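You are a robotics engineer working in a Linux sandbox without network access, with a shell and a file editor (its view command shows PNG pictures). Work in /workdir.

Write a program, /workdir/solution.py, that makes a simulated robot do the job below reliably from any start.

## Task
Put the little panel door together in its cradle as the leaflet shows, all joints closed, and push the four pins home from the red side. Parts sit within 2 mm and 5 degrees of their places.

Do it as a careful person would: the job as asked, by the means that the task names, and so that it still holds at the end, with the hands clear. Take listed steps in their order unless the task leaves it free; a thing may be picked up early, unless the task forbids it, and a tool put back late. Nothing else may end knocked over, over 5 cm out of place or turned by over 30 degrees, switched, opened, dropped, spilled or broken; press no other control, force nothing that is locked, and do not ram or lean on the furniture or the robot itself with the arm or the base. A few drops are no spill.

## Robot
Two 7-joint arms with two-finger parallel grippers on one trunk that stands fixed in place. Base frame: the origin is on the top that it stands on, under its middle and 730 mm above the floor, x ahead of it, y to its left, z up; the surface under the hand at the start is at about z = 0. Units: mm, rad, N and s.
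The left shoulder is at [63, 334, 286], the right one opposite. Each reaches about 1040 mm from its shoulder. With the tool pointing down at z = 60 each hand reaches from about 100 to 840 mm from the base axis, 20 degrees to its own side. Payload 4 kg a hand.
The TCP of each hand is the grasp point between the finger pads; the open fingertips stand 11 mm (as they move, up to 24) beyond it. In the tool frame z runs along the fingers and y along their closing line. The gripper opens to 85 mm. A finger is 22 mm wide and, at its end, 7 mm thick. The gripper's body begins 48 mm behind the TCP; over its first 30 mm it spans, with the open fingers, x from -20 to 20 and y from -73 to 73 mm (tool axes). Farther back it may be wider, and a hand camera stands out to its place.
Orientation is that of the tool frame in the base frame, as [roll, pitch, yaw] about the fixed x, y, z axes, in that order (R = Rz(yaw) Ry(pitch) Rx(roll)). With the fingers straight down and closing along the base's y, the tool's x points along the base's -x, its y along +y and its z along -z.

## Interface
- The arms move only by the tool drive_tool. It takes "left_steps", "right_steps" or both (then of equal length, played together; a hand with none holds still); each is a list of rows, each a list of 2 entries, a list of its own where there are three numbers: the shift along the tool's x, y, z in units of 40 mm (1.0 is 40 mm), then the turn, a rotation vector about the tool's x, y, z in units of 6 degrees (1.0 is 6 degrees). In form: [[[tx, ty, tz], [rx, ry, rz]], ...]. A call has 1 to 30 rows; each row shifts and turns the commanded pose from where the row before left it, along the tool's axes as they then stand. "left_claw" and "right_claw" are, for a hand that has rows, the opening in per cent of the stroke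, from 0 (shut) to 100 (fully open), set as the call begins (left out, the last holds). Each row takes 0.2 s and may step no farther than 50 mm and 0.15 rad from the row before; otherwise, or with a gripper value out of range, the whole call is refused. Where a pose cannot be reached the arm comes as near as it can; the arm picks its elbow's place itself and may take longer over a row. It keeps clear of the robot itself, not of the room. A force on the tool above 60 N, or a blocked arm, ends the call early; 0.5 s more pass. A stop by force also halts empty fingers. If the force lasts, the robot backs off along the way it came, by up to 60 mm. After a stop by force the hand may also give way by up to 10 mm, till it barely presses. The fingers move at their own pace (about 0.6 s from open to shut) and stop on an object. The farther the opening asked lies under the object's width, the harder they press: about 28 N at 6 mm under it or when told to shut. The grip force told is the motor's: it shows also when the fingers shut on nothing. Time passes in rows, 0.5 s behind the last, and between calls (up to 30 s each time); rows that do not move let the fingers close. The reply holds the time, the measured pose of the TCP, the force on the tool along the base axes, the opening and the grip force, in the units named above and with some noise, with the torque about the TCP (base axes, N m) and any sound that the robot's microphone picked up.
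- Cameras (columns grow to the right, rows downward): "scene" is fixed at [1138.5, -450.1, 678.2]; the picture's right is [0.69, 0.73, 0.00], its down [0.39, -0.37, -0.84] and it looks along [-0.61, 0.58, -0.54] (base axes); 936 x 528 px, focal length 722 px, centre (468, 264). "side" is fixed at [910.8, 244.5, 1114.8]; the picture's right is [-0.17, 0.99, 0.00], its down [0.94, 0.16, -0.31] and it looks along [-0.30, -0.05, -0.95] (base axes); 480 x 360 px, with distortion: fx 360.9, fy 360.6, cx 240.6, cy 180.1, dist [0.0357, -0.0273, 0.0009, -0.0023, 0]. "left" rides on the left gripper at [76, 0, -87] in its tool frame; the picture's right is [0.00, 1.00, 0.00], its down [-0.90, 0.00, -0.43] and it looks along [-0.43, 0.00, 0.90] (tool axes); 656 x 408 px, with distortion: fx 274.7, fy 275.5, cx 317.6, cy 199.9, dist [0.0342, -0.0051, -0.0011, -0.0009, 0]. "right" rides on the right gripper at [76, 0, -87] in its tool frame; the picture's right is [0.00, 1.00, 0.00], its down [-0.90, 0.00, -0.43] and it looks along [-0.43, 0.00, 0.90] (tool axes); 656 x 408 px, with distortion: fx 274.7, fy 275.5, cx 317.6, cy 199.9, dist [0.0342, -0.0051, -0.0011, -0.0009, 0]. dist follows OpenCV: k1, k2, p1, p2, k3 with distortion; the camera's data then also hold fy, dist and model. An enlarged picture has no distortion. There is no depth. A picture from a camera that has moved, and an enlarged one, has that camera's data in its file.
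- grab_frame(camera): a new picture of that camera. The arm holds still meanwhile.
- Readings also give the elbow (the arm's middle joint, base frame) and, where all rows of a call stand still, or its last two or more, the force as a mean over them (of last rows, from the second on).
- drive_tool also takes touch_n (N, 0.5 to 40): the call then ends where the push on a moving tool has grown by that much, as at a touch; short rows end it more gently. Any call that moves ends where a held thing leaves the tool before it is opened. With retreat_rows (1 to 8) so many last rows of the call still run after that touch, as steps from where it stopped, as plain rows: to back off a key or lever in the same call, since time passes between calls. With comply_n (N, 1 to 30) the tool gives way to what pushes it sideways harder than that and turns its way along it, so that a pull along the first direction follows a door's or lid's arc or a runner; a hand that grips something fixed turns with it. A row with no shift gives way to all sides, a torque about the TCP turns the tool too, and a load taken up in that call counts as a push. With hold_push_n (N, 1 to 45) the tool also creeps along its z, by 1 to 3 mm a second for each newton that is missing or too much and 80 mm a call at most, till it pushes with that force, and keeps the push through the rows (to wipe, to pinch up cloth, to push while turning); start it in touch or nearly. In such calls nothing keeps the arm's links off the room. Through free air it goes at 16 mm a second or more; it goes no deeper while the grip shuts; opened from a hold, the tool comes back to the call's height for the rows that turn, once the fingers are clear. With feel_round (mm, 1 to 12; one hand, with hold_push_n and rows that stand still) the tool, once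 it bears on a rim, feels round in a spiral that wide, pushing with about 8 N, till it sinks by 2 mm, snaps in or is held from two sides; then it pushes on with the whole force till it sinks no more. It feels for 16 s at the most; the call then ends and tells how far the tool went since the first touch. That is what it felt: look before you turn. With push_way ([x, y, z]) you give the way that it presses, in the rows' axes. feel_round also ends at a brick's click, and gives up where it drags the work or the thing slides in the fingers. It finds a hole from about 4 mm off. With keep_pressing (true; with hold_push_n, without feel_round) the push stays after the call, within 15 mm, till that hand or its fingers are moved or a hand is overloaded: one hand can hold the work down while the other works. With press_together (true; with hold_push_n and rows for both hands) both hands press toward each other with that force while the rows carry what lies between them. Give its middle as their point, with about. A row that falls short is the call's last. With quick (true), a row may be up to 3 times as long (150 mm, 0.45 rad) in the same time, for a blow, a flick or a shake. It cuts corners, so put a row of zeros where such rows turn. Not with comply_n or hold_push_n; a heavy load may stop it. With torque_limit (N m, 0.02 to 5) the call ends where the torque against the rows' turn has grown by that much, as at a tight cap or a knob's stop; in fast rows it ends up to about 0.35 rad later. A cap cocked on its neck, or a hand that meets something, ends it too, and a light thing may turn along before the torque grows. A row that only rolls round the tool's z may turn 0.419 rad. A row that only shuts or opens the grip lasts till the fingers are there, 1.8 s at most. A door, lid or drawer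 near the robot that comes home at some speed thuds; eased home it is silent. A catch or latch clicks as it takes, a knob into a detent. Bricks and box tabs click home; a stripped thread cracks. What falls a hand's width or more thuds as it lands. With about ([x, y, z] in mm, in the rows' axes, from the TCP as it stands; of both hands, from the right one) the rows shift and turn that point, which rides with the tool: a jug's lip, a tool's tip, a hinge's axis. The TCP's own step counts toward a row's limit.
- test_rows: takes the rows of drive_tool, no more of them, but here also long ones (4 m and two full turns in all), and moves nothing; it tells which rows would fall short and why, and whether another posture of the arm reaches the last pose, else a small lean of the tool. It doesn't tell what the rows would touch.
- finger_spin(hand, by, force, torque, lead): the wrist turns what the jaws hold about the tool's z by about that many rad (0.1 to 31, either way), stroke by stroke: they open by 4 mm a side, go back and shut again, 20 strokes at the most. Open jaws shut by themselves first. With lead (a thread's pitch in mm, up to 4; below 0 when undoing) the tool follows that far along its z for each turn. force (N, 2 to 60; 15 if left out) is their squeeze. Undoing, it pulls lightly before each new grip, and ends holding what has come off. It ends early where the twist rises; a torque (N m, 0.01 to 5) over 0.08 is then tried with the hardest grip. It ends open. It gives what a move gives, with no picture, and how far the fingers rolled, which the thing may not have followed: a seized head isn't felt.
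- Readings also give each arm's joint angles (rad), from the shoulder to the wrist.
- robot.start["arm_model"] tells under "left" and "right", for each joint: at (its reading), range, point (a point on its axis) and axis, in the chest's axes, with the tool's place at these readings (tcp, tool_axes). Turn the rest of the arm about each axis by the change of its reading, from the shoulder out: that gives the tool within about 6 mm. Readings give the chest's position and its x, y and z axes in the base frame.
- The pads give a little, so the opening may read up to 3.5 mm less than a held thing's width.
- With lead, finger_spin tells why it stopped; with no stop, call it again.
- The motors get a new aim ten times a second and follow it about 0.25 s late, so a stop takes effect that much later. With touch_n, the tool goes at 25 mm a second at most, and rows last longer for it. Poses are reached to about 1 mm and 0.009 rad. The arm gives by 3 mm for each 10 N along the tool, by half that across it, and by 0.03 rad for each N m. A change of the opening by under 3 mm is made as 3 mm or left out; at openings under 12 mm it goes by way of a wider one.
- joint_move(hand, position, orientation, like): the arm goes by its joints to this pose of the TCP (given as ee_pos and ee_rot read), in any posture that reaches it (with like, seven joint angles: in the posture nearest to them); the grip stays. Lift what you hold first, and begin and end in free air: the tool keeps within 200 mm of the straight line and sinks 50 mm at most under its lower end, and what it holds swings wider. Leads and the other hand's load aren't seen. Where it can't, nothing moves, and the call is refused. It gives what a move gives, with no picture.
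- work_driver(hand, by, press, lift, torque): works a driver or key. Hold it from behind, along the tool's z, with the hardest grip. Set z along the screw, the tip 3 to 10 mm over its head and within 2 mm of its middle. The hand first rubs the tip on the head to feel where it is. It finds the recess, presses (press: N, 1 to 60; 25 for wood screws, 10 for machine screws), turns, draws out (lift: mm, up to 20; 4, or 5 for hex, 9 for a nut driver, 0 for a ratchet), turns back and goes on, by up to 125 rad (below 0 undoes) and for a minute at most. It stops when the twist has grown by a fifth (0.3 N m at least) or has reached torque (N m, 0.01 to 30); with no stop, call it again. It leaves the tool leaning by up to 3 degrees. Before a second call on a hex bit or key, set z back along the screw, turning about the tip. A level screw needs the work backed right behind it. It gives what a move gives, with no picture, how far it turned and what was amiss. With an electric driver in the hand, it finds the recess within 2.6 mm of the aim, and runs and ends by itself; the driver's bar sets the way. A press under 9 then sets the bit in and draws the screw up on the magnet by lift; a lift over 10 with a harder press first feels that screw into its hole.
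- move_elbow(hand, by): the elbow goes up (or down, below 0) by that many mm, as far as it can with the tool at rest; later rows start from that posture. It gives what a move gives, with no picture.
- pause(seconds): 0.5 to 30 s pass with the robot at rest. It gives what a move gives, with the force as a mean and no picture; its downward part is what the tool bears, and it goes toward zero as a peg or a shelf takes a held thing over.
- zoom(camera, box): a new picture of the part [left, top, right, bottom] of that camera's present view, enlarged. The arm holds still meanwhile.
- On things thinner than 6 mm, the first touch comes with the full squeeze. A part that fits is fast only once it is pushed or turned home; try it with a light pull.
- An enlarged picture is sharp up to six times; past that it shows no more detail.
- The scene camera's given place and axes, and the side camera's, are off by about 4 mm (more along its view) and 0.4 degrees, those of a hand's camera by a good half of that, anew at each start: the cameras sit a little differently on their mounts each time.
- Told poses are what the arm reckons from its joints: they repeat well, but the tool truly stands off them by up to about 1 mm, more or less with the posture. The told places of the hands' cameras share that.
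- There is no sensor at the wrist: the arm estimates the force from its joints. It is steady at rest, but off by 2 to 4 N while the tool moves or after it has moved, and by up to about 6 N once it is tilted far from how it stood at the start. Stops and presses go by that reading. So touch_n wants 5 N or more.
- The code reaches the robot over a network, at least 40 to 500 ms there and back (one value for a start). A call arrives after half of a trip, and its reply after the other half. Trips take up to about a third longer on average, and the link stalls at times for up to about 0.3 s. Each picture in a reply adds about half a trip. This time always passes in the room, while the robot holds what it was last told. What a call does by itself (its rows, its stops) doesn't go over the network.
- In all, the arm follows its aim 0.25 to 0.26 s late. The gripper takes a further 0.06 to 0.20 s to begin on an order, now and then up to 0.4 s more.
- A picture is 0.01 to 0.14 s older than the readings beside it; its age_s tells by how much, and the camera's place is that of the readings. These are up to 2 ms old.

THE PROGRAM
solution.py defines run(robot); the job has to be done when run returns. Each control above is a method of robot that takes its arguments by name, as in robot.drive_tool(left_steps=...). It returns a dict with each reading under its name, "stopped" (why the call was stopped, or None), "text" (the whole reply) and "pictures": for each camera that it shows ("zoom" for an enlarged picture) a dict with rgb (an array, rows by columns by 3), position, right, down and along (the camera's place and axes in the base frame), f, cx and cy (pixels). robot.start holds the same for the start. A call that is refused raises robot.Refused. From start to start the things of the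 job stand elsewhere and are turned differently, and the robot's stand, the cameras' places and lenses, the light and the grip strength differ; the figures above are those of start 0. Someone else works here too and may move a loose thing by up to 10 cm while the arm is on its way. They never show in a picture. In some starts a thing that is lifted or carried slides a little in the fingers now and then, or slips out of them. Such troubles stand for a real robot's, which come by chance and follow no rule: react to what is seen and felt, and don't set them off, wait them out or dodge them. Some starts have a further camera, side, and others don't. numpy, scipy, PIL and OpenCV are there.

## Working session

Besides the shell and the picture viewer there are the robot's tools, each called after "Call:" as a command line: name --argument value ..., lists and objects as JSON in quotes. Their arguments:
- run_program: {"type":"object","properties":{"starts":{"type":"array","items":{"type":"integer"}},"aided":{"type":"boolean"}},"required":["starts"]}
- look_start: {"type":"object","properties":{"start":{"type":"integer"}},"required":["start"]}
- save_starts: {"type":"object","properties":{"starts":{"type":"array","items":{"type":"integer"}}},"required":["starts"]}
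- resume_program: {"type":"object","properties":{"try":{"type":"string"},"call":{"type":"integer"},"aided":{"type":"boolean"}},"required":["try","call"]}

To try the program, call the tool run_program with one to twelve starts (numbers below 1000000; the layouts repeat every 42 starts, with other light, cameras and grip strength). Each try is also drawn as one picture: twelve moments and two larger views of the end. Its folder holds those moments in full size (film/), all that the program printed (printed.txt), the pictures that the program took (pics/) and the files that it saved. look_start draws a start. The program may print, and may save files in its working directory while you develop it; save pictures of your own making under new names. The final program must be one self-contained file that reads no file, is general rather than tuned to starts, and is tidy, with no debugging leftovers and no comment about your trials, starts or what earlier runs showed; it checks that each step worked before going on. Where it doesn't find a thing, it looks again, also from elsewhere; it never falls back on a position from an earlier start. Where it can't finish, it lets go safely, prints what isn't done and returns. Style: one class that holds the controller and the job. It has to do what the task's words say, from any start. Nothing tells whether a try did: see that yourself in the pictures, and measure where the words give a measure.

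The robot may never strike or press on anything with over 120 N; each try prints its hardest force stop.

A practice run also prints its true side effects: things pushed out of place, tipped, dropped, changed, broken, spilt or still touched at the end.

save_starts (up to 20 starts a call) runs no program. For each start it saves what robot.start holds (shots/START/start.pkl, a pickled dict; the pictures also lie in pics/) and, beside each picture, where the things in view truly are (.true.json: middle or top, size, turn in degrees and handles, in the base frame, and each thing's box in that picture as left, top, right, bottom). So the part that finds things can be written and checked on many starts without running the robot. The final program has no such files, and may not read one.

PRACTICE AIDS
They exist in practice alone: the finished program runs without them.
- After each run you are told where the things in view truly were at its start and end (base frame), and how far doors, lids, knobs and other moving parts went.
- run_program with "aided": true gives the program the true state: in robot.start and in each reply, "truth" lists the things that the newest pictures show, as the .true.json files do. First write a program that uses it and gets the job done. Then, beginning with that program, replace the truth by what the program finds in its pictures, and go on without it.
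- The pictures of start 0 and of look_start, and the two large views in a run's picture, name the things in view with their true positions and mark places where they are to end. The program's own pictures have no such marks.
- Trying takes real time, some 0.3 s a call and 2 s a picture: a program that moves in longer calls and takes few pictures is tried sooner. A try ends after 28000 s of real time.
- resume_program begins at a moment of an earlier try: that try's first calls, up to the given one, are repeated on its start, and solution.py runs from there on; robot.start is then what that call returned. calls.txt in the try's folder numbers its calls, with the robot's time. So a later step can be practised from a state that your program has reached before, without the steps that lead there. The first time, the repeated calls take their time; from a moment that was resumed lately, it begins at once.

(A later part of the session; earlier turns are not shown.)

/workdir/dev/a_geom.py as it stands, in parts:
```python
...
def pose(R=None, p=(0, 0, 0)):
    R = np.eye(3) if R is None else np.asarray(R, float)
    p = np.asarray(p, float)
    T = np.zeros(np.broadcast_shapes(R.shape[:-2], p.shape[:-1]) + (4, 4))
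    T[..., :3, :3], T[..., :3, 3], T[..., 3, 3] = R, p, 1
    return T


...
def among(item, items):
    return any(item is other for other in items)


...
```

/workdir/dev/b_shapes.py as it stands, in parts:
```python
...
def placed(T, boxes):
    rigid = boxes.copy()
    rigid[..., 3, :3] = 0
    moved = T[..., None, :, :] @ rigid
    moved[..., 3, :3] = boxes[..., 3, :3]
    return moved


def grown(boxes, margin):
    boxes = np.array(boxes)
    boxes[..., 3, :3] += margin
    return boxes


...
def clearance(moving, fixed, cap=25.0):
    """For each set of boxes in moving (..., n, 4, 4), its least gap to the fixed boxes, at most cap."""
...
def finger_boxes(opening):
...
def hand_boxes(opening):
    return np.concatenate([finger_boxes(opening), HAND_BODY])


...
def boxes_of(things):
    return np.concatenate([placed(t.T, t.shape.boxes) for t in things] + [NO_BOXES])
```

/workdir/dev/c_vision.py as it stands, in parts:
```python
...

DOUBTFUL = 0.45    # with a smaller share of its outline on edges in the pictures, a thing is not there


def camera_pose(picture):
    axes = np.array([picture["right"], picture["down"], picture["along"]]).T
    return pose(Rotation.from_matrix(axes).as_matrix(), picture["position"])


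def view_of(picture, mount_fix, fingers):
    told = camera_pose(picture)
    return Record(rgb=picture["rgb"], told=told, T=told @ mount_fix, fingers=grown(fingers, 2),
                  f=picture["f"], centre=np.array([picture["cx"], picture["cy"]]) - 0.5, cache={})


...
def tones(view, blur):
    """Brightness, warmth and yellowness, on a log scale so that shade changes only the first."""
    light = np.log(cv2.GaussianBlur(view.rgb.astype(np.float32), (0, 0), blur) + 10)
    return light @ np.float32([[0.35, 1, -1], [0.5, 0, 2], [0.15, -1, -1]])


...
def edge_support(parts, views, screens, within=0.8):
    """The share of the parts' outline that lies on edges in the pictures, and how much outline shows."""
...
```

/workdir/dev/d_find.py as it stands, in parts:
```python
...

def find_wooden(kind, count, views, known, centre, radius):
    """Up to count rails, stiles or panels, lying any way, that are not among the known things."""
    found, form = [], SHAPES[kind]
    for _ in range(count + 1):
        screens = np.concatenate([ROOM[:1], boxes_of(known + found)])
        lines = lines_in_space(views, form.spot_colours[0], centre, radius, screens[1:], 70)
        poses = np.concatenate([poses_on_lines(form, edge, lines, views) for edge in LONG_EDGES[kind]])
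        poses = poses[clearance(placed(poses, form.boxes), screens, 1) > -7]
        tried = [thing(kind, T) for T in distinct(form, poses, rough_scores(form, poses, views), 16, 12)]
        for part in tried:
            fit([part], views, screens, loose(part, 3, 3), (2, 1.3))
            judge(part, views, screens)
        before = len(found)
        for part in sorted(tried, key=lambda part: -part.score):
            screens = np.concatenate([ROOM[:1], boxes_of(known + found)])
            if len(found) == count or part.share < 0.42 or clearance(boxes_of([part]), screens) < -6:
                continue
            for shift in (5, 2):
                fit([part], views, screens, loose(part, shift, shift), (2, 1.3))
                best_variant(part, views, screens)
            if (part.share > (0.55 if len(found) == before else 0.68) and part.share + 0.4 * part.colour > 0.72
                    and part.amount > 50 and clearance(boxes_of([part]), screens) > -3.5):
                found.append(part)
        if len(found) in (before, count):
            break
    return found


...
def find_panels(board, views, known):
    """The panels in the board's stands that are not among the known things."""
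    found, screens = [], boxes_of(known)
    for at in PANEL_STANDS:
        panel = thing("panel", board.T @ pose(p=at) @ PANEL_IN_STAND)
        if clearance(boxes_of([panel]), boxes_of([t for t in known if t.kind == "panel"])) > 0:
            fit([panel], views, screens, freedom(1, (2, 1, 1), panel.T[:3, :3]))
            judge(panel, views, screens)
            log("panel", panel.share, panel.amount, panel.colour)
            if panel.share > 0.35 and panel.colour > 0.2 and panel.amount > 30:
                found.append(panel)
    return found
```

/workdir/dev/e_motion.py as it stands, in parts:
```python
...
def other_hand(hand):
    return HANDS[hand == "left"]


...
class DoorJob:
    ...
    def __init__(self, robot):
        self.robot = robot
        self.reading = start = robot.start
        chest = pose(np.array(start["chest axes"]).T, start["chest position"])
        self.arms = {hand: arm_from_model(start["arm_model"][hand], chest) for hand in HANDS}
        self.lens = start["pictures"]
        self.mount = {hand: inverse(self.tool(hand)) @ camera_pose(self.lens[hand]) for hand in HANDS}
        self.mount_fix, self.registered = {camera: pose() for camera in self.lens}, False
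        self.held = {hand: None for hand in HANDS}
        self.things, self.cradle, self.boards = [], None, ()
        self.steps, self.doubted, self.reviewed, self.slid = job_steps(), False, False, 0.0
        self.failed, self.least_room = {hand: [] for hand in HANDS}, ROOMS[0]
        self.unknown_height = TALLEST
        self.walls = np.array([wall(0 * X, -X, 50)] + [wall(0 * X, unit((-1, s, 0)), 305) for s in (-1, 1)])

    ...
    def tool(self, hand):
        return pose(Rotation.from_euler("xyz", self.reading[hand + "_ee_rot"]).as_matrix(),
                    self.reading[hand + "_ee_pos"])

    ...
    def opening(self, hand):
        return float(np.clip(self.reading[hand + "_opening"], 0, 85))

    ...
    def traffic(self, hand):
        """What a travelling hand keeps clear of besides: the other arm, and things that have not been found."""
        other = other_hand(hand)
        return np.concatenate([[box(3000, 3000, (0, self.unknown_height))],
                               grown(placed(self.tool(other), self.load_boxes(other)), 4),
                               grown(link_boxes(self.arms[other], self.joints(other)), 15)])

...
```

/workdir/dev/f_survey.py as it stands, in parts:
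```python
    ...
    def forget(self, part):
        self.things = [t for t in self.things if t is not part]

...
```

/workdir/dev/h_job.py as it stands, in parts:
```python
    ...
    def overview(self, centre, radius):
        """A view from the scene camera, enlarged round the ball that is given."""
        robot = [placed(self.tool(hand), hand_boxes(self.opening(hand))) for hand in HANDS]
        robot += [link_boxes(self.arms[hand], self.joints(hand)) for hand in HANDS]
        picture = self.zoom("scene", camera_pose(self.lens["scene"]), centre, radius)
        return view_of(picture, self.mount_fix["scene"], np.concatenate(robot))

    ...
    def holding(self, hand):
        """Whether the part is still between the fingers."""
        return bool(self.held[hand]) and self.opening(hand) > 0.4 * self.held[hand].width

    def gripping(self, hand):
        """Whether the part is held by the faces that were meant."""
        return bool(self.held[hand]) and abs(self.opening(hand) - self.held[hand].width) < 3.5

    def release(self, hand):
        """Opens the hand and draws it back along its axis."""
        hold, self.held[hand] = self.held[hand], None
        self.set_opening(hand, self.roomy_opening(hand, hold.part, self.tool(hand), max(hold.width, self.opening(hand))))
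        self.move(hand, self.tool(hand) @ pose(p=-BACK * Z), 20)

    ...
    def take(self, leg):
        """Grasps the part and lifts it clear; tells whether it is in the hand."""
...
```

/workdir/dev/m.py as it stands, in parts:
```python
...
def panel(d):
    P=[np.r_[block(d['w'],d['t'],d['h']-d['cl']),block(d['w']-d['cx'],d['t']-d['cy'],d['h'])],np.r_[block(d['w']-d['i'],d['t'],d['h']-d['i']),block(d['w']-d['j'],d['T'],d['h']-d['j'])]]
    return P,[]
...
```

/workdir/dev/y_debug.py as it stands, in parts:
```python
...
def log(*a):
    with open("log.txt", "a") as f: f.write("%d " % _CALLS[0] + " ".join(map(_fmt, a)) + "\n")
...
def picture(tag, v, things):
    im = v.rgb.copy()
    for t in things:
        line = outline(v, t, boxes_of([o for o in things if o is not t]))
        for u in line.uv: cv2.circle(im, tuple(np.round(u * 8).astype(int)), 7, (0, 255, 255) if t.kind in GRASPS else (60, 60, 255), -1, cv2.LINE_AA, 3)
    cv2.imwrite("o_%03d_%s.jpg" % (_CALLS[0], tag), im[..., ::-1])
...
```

```bash
cd /workdir && sed -n 331,610p dev/h_job.py; cat dev/y_debug.py dev/z_run.py
```

```text
        self.move(hand, shifted(self.tool(hand), 70 * Z), 12)
        return True

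    # ------------------------------------------------------------ fitting

    def line_up(self, hand, place, short, offset=0 * X):
        """The tool's pose that holds its part that far short of the place."""
        stop = self.stop_at(place)
        return self.tool_for(hand, shifted(stop.T, short * unit(stop.out) + self.cradle.T[:3, :3] @ offset))

    def check_hold(self, hand, place):
        """Measures the door and the part in the hand; tells whether the part can go in as it is held."""
        part = self.held[hand].part
        views = self.sight(hand, part, place, self.slides(hand, 4, 12))
        if not views:
            self.find_door(hand)
            return False
        if family(part.kind) == "rail":
            best, lead = identify(part, views, self.screens(part))
            log("  identity", best.kind, apart(best.T, part.T)[1], lead)
            if lead > 1.2 and revise(part, best):
                self.held[hand].in_tool = inverse(self.tool(hand)) @ part.T
                return False
        room = clearance(placed(self.line_up(hand, place, 0), hand_boxes(self.opening(hand) + 5)),
                         self.obstacles(hand))
        log("  room", room)
        return part.share > 0.35 and room > -2.5

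    def push_home(self, hand, place, offset):
        """One try at lowering the held part into its place; tells whether it is in."""
        part = self.held[hand].part
        for short, pace, checked in ((place.depth - 10, 1.2, place.yields), (6, 4, False), (-7, 1, True)):
            left = self.advance(hand, self.line_up(hand, place, short, offset * (1, short > 6, 1)), pace, 12)
            if not self.gripping(hand) or left > 3 and short > 6:
                return False
            if checked:
                seen = self.sight(hand, part, place, self.slides(hand, 1.5, 5))
                log("  misfit", short, self.misfit(part, place, max(short, 0)))
                if not seen or self.misfit(part, place, max(short, 0)) > 5.5:
                    return False
        return True

    def wiggle(self, hand):
        """Circles a little in the plane of the door, so that a pin that has caught finds its way."""
        angle = np.arange(1, 19)[:, None] * 45 * DEG
        circles = np.minimum(0.9 + 0.1 * angle, 14.2 - angle) * (np.cos(angle) * self.cradle.T[:3, 0] + np.sin(angle) * Z)
        self.drive(hand, shifted(self.tool(hand), circles), touch_n=10)

    def push_pin(self, hand, place, offset):
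        """One try at pushing the held pin in, by strokes that the door can follow if it binds; tells whether it is in."""
        deep, before = 0.0, -STROKE
        while before + 3 < deep < place.depth - 3 and self.gripping(hand):
            aim = min(deep + STROKE, place.depth + 2.5)
            self.advance(hand, self.line_up(hand, place, place.depth - aim, offset), 1.2, 7)
            before, deep = deep, self.depth_in(hand, place)
            if deep < min(aim - 3, place.depth - 1.2):
                self.wiggle(hand)
                deep = self.depth_in(hand, place)
        return max(before, deep) > 7.5

    def viewpoints(self, hand, place):
        """Takes a camera to one spot after another from where it sees the place from the red side; yields its hand."""
        outward, distance = 1 if place.T[0, 3] > 0 else -1, 200 + SHAPES[place.kind].radius
        for hand, aside in product((hand, other_hand(hand)), (0.6, -0.6, 0.2)):
            self.use(hand)
            toward = self.cradle.T[:3, :3] @ (aside * outward, -0.45 if place.kind == "pin" else -1, 1)
            if self.face(hand, self.stop_at(place).T[:3, 3], distance, toward):
                yield hand

    def seated(self, hands, place, part, limits):
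        """Checks that the part sits home, by a limit for a first look and one for later looks, taken by these hands."""
        place.part, axes = part, self.stop_at(place).T[:3, :3]
        freedoms = [freedom(1.5, 1 / DEG / part.shape.radius), freedom((0.8, 0.8, 8), 1.5 / DEG / part.shape.radius, axes),
                    freedom(6, 4 / DEG / part.shape.radius)]
        for look, hand in zip(range(4), hands):
            part.T, part.share = self.stop_at(place).T, 0.0
            if not self.sight(hand, part, place, freedoms):
                self.find_door(hand)
            log("RESULT", place.name, part.share, self.misfit(part, place), self.offsets(part, place), truths(self))
            if part.share > DOUBTFUL and self.misfit(part, place) < limits[look > 0]:
                part.T = self.stop_at(place).T
                return True
            if part.share > DOUBTFUL and look:
                break
        return False

    def press(self, part, place):
        """Gives a pin that stands proud one stroke with the shut fingers, if there is a way; returns the hand."""
        stop, proud = self.stop_at(place), self.offsets(part, place)[0].mean()
        self.least_room = ROOMS[0]
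        best = min((self.access(hand, part, stop, Record(table=PRESSES, total=PRESSES.cost)) for hand in HANDS),
                   key=lambda access: access.total.min())
        hand, tool, out = best.hand, best.tool[best.total.argmin()], unit(stop.out)
        log("PRESS", place.name, hand, proud, best.total, tool[:3, 2])
        if not np.isfinite(best.total.min()):
            return hand
        self.use(hand)
        self.set_opening(hand, 0)
        if self.travel(hand, shifted(tool, stop.out), best.q[best.total.argmin()]):
            self.move(hand, shifted(tool, (proud + 4) * out), 15)
            self.settle(hand, shifted(tool, (proud + 4) * out))
            self.advance(hand, shifted(tool, (max(proud, 3) - STROKE) * out), 1, 9)
            spy(self, "press")
            self.move(hand, shifted(tool, stop.out), 10)
        else:
            self.failed[hand].append(tool)
        return hand

    def secure(self, hand, place, part):
        """Tells whether the part is home, after pressing it if it is a pin; else it counts as loose or lost."""
        strokes = 0
        while not self.seated(chain([hand], self.viewpoints(hand, place)), place, part,
                              (1.3, 2.0) if part.kind != "pin" else (0.7, 0.7 + 0.3 * min(strokes, 3))):
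            place.part = None
            if part.share < DOUBTFUL:
                self.forget(part)
                return False
            if part.kind != "pin" or self.offsets(part, place)[1].max() > 6 or (strokes := strokes + 1) > 5:
                part.out = self.stop_at(place).out
                return False
            hand = self.press(part, place)
        if family(part.kind) == "rail":
            self.use(hand)
            if self.inspect(hand, part, []):
                place.part, part.out = None, self.stop_at(place).out
                return False
            part.T = self.stop_at(place).T
        return True

    def insert(self, leg):
        """Lines the part up with its place and pushes it home, feeling to either side where it does not go in."""
        hand, part, place, lengthwise = leg.hand, leg.part, leg.put.place, 0.0
        if not self.check_hold(hand, place):
            return False
        for aside in (0, 0, 1.1, -1.1, 2.2, -2.2):
            self.advance(hand, self.line_up(hand, place, place.depth + 4), 5, 10)
            before = self.cradle.T
            if not (self.gripping(hand) and self.sight(hand, part, place, self.slides(hand, 1.2, 5))):
                break
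            self.slid += max(apart(before, self.cradle.T)[0] - 2, 0)
            if self.slid > SLIDE:
                break
            offset = aside * np.cross(place.out, X) + lengthwise * X
            self.settle(hand, self.line_up(hand, place, place.depth + 4, offset))
            if (self.push_pin if part.kind == "pin" else self.push_home)(hand, place, offset):
                self.release(hand)
                return self.secure(hand, place, part)
            log("RETRY", place.name)
            spy(self, place.name)
            if not self.gripping(hand):
                break
            if place is self.steps[0][0]:    # an end that has caught on the cradle's stop stands high
                lengthwise -= np.clip(25 * part.T[2, 0] * (part.T[:3, 0] @ self.cradle.T[:3, 0]), -1, 1)
            self.withdraw(hand, place, 10)
        if self.holding(hand):
            self.withdraw(hand, place, HOVER)
        return False

    def withdraw(self, hand, place, clear):
        """Draws the held part straight out till it is that far clear of its way in."""
        stop = self.stop_at(place)
        out = unit(stop.out)
        way = place.depth + clear - (self.held[hand].part.T - stop.T)[:3, 3] @ out
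        self.move(hand, shifted(self.tool(hand), max(way, 0) * out), 5)

    # ------------------------------------------------------------ the job

    def carry_out(self, leg):
        """Does one leg; tells whether it went as planned."""
        hand, put = leg.hand, leg.put
        if not (self.held[hand] or self.take(leg)):
            return False
        if not (self.travel(hand, shifted(put.tool, put.out), put.q) and self.gripping(hand)):
            return False
        return put.aloft or (self.insert(leg) if put.place else self.set_down(leg))

    def recover(self, leg):
        """After a leg that went wrong: finds the part again if it has moved or slipped in the hand."""
        part, place = leg.part, leg.put.place
        last_seen = part.T[:3, 3]
        for hand in HANDS:
            if self.held[hand] and not self.gripping(hand):
                log("SLIPPED", part.kind, part.T[:3, 3], self.opening(hand))
                self.put_down(hand)
                if place and self.misfit(part, place) < place.depth + HOVER + 10:
                    self.secure(hand, place, part)
                else:
                    self.forget(part)
        if among(part, self.things):
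            self.failed[leg.hand] += [leg.put.tool if self.held[leg.hand] else leg.take.tool]
        else:
            self.search(last_seen, [family(part.kind)])

    def fill(self, step):
        """Fills the places of one step."""
        tries, self.reviewed = 6 + 4 * len(step), False
        while places := [place for place in step if not place.part]:
            if (tries := tries - 1) < 0 or self.slid > SLIDE:
                raise Stuck("the " + places[0].name + " does not go in")
            legs = self.plan(places) or self.make_room(places)
            log("PLAN", places[0].name, [(l.hand, l.put.place and l.put.place.name, np.array(l.terms), l.width, l.take.tool[:3, 2], l.put.tool[:3, 2]) for l in legs], self.least_room, self.reading["time"])
            failed = next((leg for leg in legs if not self.carry_out(leg)), None)
            if failed:
                log("FAILED", failed.part.kind)
                self.recover(failed)
            checkpoint(self, places[0].name)

    def make_room(self, places):
        """Where no plan is open: puts down what is held, moves a part that is in the way, or looks at the parts anew."""
        for hand in HANDS:
            if self.held[hand]:
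                self.put_down(hand)
                return []
        for other in (other for place in places for other in self.blockers(place)):
            if legs := self.plan_aside(other, self.takes(other)):
                return legs
        name = family(places[0].kind)
        wanted = [part for part in self.loose_parts() if any(place.kind == part.kind for place in places)]
        wanted.sort(key=lambda part: -part.T[2, 3])
        for part, other in product(wanted, self.loose_parts()):
            if other is not part and other.kind != "panel" and apart(part.T, other.T)[0] < 250:
                self.forget(other)
                freed = any(np.isfinite(take.cost).any() for take in self.takes(part))
                self.things.append(other)
                if freed and (legs := self.plan_aside(other, self.takes(other))):
                    return legs
        if wanted and name == "panel" and np.isfinite((plan := self.plan_scoop(wanted[0])).cost):
            if self.scoop(wanted[0], plan):
                return []
        elif wanted and self.reviewed:
            self.drag(wanted[0])
        self.reviewed = True
        near = (wanted or [self.boards[name in ("rail", "panel")]])[0].T[:3, 3]
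        self.things = [t for t in self.things if family(t.kind) != name or not among(t, self.loose_parts())]
        if not self.search(near, [name]):
            raise Stuck("cannot find the " + places[0].name)
        return []

    def check_pins(self):
        """Looks at each pin once more; tells whether all sit home."""
        nearer, places = self.nearer_hand(self.cradle.T[:3, 3]), self.steps[-2] + self.steps[-1]
        return all([self.secure(hand, place, place.part) for place in places
                    for hand in islice(self.viewpoints(nearer, place), 1)])

    def assemble(self):
        for _ in range(3):
            for step in self.steps:
                self.fill(step)
            if self.check_pins():
                return
        raise Stuck("the pins do not stay home")

    def finish(self):
        """Puts down what the hands still hold and takes them clear."""
        for hand in HANDS:
            if self.held[hand]:
                self.put_down(hand)
        for hand in HANDS:
            self.park(hand)

    def run(self):
        try:
            if not self.things:
                self.survey()
                checkpoint(self, "survey")
            self.assemble()
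            print("The door is assembled and pinned.")
        except (Stuck, self.robot.Refused) as trouble:
            print(f"Stopped: {trouble}. Not done:",
                  ", ".join(place.name for step in self.steps for place in step if not place.part))
        self.finish()


import pickle as _pk, os as _os, time as _tm
np.set_printoptions(precision=2, suppress=True, linewidth=200, legacy="1.25")
_KEPT, _CALLS, _N, _LIMIT = {}, [0], [0], [1100]
def _fmt(a):
    if isinstance(a, (float, np.floating)): return "%.2f" % a
    if isinstance(a, (list, tuple)): return "(" + " ".join(map(_fmt, a)) + ")"
    if isinstance(a, np.ndarray) and a.shape == (6,): return _fmt(a[:3]) + _fmt(a[3:] / DEG)
    if isinstance(a, np.ndarray) and a.ndim == 1: return "[" + " ".join("%.1f" % v for v in a) + "]"
    return str(a)
def log(*a):
    with open("log.txt", "a") as f: f.write("%d " % _CALLS[0] + " ".join(map(_fmt, a)) + "\n")
def _strip(x):
    if isinstance(x, Record) and hasattr(x, "rgb"): return Record(**{**vars(x), "cache": {}})
    if isinstance(x, (list, tuple)): return type(x)(map(_strip, x))
    return x
def keep(key, x):
    _N[0] += 1
    _pk.dump(_strip(x), open("%s_%03d.pkl" % (key, _CALLS[0]), "wb"))
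def picture(tag, v, things):
    im = v.rgb.copy()
    for t in things:
        line = outline(v, t, boxes_of([o for o in things if o is not t]))
        for u in line.uv: cv2.circle(im, tuple(np.round(u * 8).astype(int)), 7, (0, 255, 255) if t.kind in GRASPS else (60, 60, 255), -1, cv2.LINE_AA, 3)
    cv2.imwrite("o_%03d_%s.jpg" % (_CALLS[0], tag), im[..., ::-1])
def spy(job, tag, centre=None, radius=170):
    p = job.scene; C = camera_pose(p)
    c = apply(inverse(C), apply(job.cradle.T, (0, 0, 130)) if centre is None else centre)
    m = p["f"] * c[:2] / c[2] + (p["cx"], p["cy"]); h = p["f"] * radius / c[2] * np.array((1.5, 1))
    size = np.array(p["rgb"].shape[1::-1]); h = np.minimum(h, size / 2); m = np.clip(m, h, size - h)
    cv2.imwrite("s_%03d_%s.jpg" % (_CALLS[0], tag.replace(" ", "_")), job.robot.zoom(camera="scene", box=list(np.r_[m - h, m + h]))["pictures"]["zoom"]["rgb"][..., ::-1])
def checkpoint(job, name):
    log("CHECKPOINT", name, job.reading["time"])
    _pk.dump({k: _strip(v) for k, v in vars(job).items() if k != "robot"} | {"reading": {k: v for k, v in job.reading.items() if k != "pictures"}}, open("ck_%d.pkl" % _CALLS[0], "wb"))
_TRUTH = []
def truths(job):
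    rows = [(family(t["name"]), np.array(t.get("centre", t.get("top")), float), t.get("tilt"), t.get("yaw")) for t in _TRUTH]
    c = [r for r in rows if r[0] == "cradle"]
    if not c: return ""
    F = inverse(pose(job.cradle.T[:3, :3], c[0][1] - 32 * Z))
    return " ".join("%s%s/%s" % (n[:2], np.round(apply(F, p)).astype(int).tolist(), t) for n, p, t, _ in rows if n != "cradle" and np.linalg.norm(apply(F, p)[:2] / (150, 70)) < 1.2).replace(", ", ",")
_JOB, _TOLD = [], set()
def _watch():
    job = _JOB[0]
    if not job.things or not job.placed_parts() and job.missing(): return
    for t in _TRUTH:
        fam, c = family(t["name"]), np.array(t.get("centre", t.get("top")))
        if fam in ("stile", "rail", "pin", "panel", "cradle"):
            d = min([np.linalg.norm((o.T[:3, 3] - c) * (1, 1, fam != "cradle")) for o in job.things if family(o.kind) == fam] + [999])
            if d > 7 and (fam, *c) not in _TOLD and not any(h and family(h.part.kind) == fam for h in job.held.values()):
                _TOLD.add((fam, *c)); log("TRUTH-OFF", t["name"], c, t.get("yaw"), t.get("tilt"), d)
class _Counted:
    def __init__(s, robot): s._r = robot; s.start = robot.start; s.Refused = robot.Refused
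    def __getattr__(s, n):
        f = getattr(s._r, n)
        def call(**k):
            _CALLS[0] += 1
            if _CALLS[0] > _LIMIT[0]: raise SystemExit("too many calls")
            try: r = f(**k)
            except s.Refused as e:
                log("REFUSED", n, e); raise
            if r.get("truth"):
                _TRUTH[:] = r["truth"]; _watch()
            if r.get("stopped") and "touch_n" not in k: log("STOPPED", n, r["stopped"])
            return r
        return call
def make_job(robot):
    robot = _Counted(robot)
    if robot.start["time"] > 0:
        path = [l for l in open("/workdir/resume.txt").read().split() if "_start%s/" % _os.getcwd().split("start")[-1] in l][-1]
        path, _, budget = path.partition(":")
        job = DoorJob.__new__(DoorJob); job.slid = 0.0; vars(job).update(_pk.load(open(path, "rb"))); job.robot = robot; job.reading = robot.start
        _CALLS[0] = int(path.split("_")[-1][:-4])
        _LIMIT[0] = _CALLS[0] + int(budget or 130)
        for t in job.things: t.shape = SHAPES[t.kind]
        job.fence_in(next(t for t in job.things if t.kind == "leaflet"))
        _JOB.append(job)
        return job, True
    job = DoorJob(robot); job.scene = robot.start["pictures"]["scene"]
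    _JOB.append(job)
    return job, False
def run(robot):
    job, resumed = make_job(robot)
    job.run()
    job.look("left", job.cradle.T[:3, 3] + 120 * Z, 200, 400); log("END", job.reading["time"], truths(job)); job.park("left"); spy(job, "end")
```

```bash
cd /workdir && cat dev/ld.py; echo ------; cat dev/gh.py; echo ------; cat dev/ih.py; echo ------; cat dev/col2.py; echo -----; cat dev/sm.sh; ls runs | tail -20; ls bak
```

```text
import sys, pickle
sys.path.insert(0, '/workdir')
from solution import *
import solution
def load(p): return pickle.load(open(p, 'rb'))
solution.log=lambda *a: print(*map(solution._fmt,a)); log=solution.log
def job_at(path,start=None):
    import re
    s=int(re.search(r'start(\d+)',path)[1]); ck=load(path)
    j=DoorJob(Record(start=load(f'/workdir/shots/{s%42 if start is None else start}/start.pkl')))
    steps=j.steps
    vars(j).update(ck)
    for t in j.things: t.shape=SHAPES[t.kind]
    return j
def show(legs):
    return [(l.hand,l.part.kind,l.put.place and l.put.place.name,np.array(l.terms),l.width,l.take.tool[:3,2],l.put.tool[:3,2]) for l in legs or []]
------
from ld import *
solution.log=lambda *a:None
def hidden(part,views,known):
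    near=[t for t in known if clearance(boxes_of([part]),boxes_of([t]),150)<120]
    if not near: return 0
    rest=boxes_of([t for t in known if not among(t,near)])
    (s0,a0),(s1,a1)=(edge_support(near,views,np.concatenate([rest,extra]),1.2) for extra in (NO_BOXES,boxes_of([part])))
    return s0*a0-s1*a1, a0-a1
for f,kind,n in (('031_start44/search_168','end rail',3),('031_start44/search_565','end rail',1),('031_start44/search_842','end rail',1),('031_start47/search_249','end rail',1),('030_start21/board_*','end rail',3),('030_start24/board_*','end rail',3),('030_start21/board_0[23]*','stile',2),('030_start17/board_0[23]*','stile',2),('031_start1/board_0[23]*','stile',2),('031_start1/board_*','end rail',3)):
    import glob
    g=sorted(glob.glob('/workdir/runs/'+f+'.pkl'))[-1]
    vs,th,*spot=load(g); known=[thing(*t) for t in th]
    centre=spot[0] if spot else [t for t in known if t.kind==('stile board' if kind=='stile' else 'rail board')][0].T[:3,3]
    if not spot and kind!='stile': known+=find_panels([t for t in known if t.kind=='rail board'][0],vs,known)
    for p in find_wooden(kind,n,vs,known,centre,450):
        print(f,p.kind,p.T[:3,3],'%.2f %.0f'%(p.share,p.amount),np.array(hidden(p,vs,known)))
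------
from ld import *
import glob,time
solution.log=lambda *a:None
def wide(part,tool,views,screens):
    pad=tool@pose(p=8*Z); best=(0,None)
    for angle in (0,20,-20,40,-40,60,-60):
        for drop in (0,22):
            seen=thing(part.kind,shifted(pad@pose(turn(angle*DEG*Y))@inverse(pad)@part.T,-drop*(Z-tool[2,1]*tool[:3,1])))
            for size in (9,2):
                fit([seen],views,screens,freedom((size,0.4,size),(0.4,size,0.4),tool[:3,:3]))
            share=edge_support([seen],views,screens)[0]
            if share>best[0]: best=(share,seen.T)
    return best
for f in ['031_start47/sight_432','031_start47/sight_462','031_start47/sight_493','031_start47/sight_515','031_start47/sight_631','030_start21/sight_194','028_start22/sight_356','028_start7/sight_474']:
    g=glob.glob('/workdir/runs/'+f+'.pkl')
    if not g: continue
    vs,kind,T,th,tool,fr=load(g[0]); screens=boxes_of([thing(*t) for t in th]); part=thing(kind,T)
    t0=time.time(); s,T2=wide(part,tool,vs,screens); t1=time.time()-t0
    s1,T1=wide(part,tool,vs[:1],screens)
    print(f,kind,len(vs),'local %.2f'%refit([thing(kind,T)],vs,screens,fr,0.8),'wide %.2f'%s,solution._fmt(step_to(T,T2)),'own only %.2f'%s1,solution._fmt(step_to(T,T1)),'%.1fs'%t1)
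------
from ld import *
import glob,json
R=[]
for d in sorted(glob.glob('/workdir/runs/03[01]_*')+glob.glob('/workdir/runs/028_*')):
    cks=sorted(glob.glob(d+'/ck_*.pkl'),key=lambda f:int(f.split('_')[-1][:-4]))
    if not cks: continue
    things=load(cks[0])['things']
    for t in things: t.shape=SHAPES[t.kind]
    f=d+'/pics/000_scene'
    p=json.load(open(f+'.json')); p['rgb']=cv2.imread(f+'.png')[...,::-1]
    v=Record(rgb=p['rgb'],T=camera_pose(p),fingers=NO_BOXES,f=p['f'],centre=np.array([p['cx'],p['cy']]),cache={})
    x=[]
    for t in things:
        if 'board' in t.kind:
            form=t.shape; k=in_sight(v,t,form.spots,boxes_of([o for o in things if o is not t]),(form.spot_normals[:,2]>0.7)&(form.spot_colours==GREY))
            x+=list(tones(v,1.0)[pixels(v,project(v,apply(t.T,form.spots[k]))[0])])
    a=tones(v,1.0)
    R.append(np.r_[np.median(x,0)[1:],(np.median(x,0)-np.median(a,(0,1)))[1:],(np.median(x,0)-np.median(a[150:,150:700],(0,1)))[1:]])
R=np.array(R); print(R.mean(0),R.std(0),R.min(0),R.max(0),sep='\n')
-----
#!/bin/bash
# summary of a batch: sm.sh RUNNUMBER
for d in /workdir/runs/$1_start*; do echo "== $(basename $d) $(tail -1 $d/printed.txt | cut -c1-150)"; grep -E "${2:-FAILED|SLIPPED|RETRY|TRUTH-OFF|STOPPED|gone|search|door found|PRESS|DRAG}" $d/log.txt | cut -c1-${3:-130} | head -${4:-14}; done
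030_start16
030_start17
030_start18
030_start19
030_start20
030_start21
030_start23
030_start24
031_start0
031_start1
031_start20
031_start25
031_start26
031_start27
031_start44
031_start45
031_start46
031_start47
031_start48
031_start9
a_geom.py
b_shapes.py
c_vision.py
d_find.py
d_grasp.py
dev_0505
dev_0618
dev_0800
dev_0811
e_motion.py
f_survey.py
g_plan.py
h_job.py
y_debug.py
```

```bash
cd /workdir && mkdir -p bak/dev_1015 && cp dev/[a-h]_*.py dev/y_debug.py bak/dev_1015/ && cat > /tmp/ed1.py <<'EOF'
import re
def sub(f, a, b, n=1):
    p='/workdir/dev/'+f; s=open(p).read()
    assert s.count(a)>=1, (f,a)
    assert n==0 or s.count(a)==n, (f,a,s.count(a))
    open(p,'w').write(s.replace(a,b))
EOF
cat > /tmp/e2.py <<'EOF'
exec(open('/tmp/ed1.py').read())
# 1. white balance
sub('c_vision.py','''def view_of(picture, mount_fix, fingers):
    told = camera_pose(picture)
    return Record(rgb=picture["rgb"], told=told, T=told @ mount_fix, fingers=grown(fingers, 2),
''','''def tones_of(rgb):
    """Brightness, warmth and yellowness, on a log scale so that shade changes only the first."""
    return np.log(rgb + np.float32(10)) @ np.float32([[0.35, 1, -1], [0.5, 0, 2], [0.15, -1, -1]])


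def cast_of(picture):
    """The colour cast of a picture that shows mostly the wooden table."""
    return (np.median(tones_of(picture["rgb"][::4, ::4]), (0, 1)) - TABLE_TONES) * (0, 1, 1)


def view_of(picture, mount_fix, cast, fingers):
    told = camera_pose(picture)
    return Record(rgb=picture["rgb"], told=told, T=told @ mount_fix, cast=np.float32(cast), fingers=grown(fingers, 2),
''')
sub('c_vision.py','''    """Brightness, warmth and yellowness, on a log scale so that shade changes only the first."""
    light = np.log(cv2.GaussianBlur(view.rgb.astype(np.float32), (0, 0), blur) + 10)
    return light @ np.float32([[0.35, 1, -1], [0.5, 0, 2], [0.15, -1, -1]])
''','''    return tones_of(cv2.GaussianBlur(view.rgb.astype(np.float32), (0, 0), blur)) - view.cast
''')
sub('c_vision.py','''a thing is not there
''','''a thing is not there
TABLE_TONES = 0, 0.46, 0.01
''')
sub('e_motion.py','''        self.mount_fix, self.registered = {camera: pose() for camera in self.lens}, False
''','''        self.mount_fix, self.registered = {camera: pose() for camera in self.lens}, False
        self.casts = {camera: [cast_of(picture)] for camera, picture in self.lens.items()}
''')
sub('e_motion.py','''        other = other_hand(hand)
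        return view_of(picture, self.mount_fix[hand], np.concatenate(
            [placed(self.tool(hand), finger_boxes(self.opening(hand))), placed(self.tool(other), hand_boxes(self.opening(other)))]))
''','''        if radius > 185:
            self.casts[hand].append(cast_of(picture))
        other = other_hand(hand)
        robot = [placed(self.tool(hand), finger_boxes(self.opening(hand))),
                 placed(self.tool(other), hand_boxes(self.opening(other)))]
        return view_of(picture, self.mount_fix[hand], np.median(self.casts[hand], 0), np.concatenate(robot))
''')
sub('h_job.py','view_of(picture, self.mount_fix["scene"], np.concatenate(robot))','view_of(picture, self.mount_fix["scene"], self.casts["scene"][0], np.concatenate(robot))')
# 2. ghosts
sub('d_find.py','''def find_wooden(kind,''','''def hidden_support(part, views, known):
    """How much of the known things' outline shows in the pictures, though the part would hide it if it were there."""
    near = [t for t in known if clearance(boxes_of([part]), boxes_of([t]), 150) < 120]
    others = [t for t in known if not among(t, near)]
    free, screened = (np.prod(edge_support(near, views, boxes_of(screens), 1.2)) for screens in (others, others + [part]))
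    return free - screened


def find_wooden(kind,''')
sub('d_find.py','''                    and part.amount > 50 and clearance(boxes_of([part]), screens) > -3.5):
''','''                    and part.amount > 50 and clearance(boxes_of([part]), screens) > -3.5
                    and hidden_support(part, views, known + found) < 0.35 * part.share * part.amount):
''')
sub('d_find.py','if panel.share > 0.35 and','if panel.share > 0.48 and')
sub('h_job.py','''        if not self.gripping(hand):
            self.release(hand)
            return False
        if leg.take.aloft:''','''        if not self.gripping(hand):
            if not self.holding(hand):
                self.forget(part)
            self.release(hand)
            return False
        if leg.take.aloft:''')
EOF
python3 /tmp/e2.py && grep -n "doubted" dev/*.py | grep -v "^dev/[i-x]"
```

```text
dev/e_motion.py:35:        self.steps, self.doubted, self.reviewed, self.slid = job_steps(), False, False, 0.0
dev/h_job.py:140:        if share > (0.35 if self.doubted else enough):
dev/h_job.py:142:        self.doubted = True
dev/h_job.py:178:        part.out, self.doubted = None, False
```

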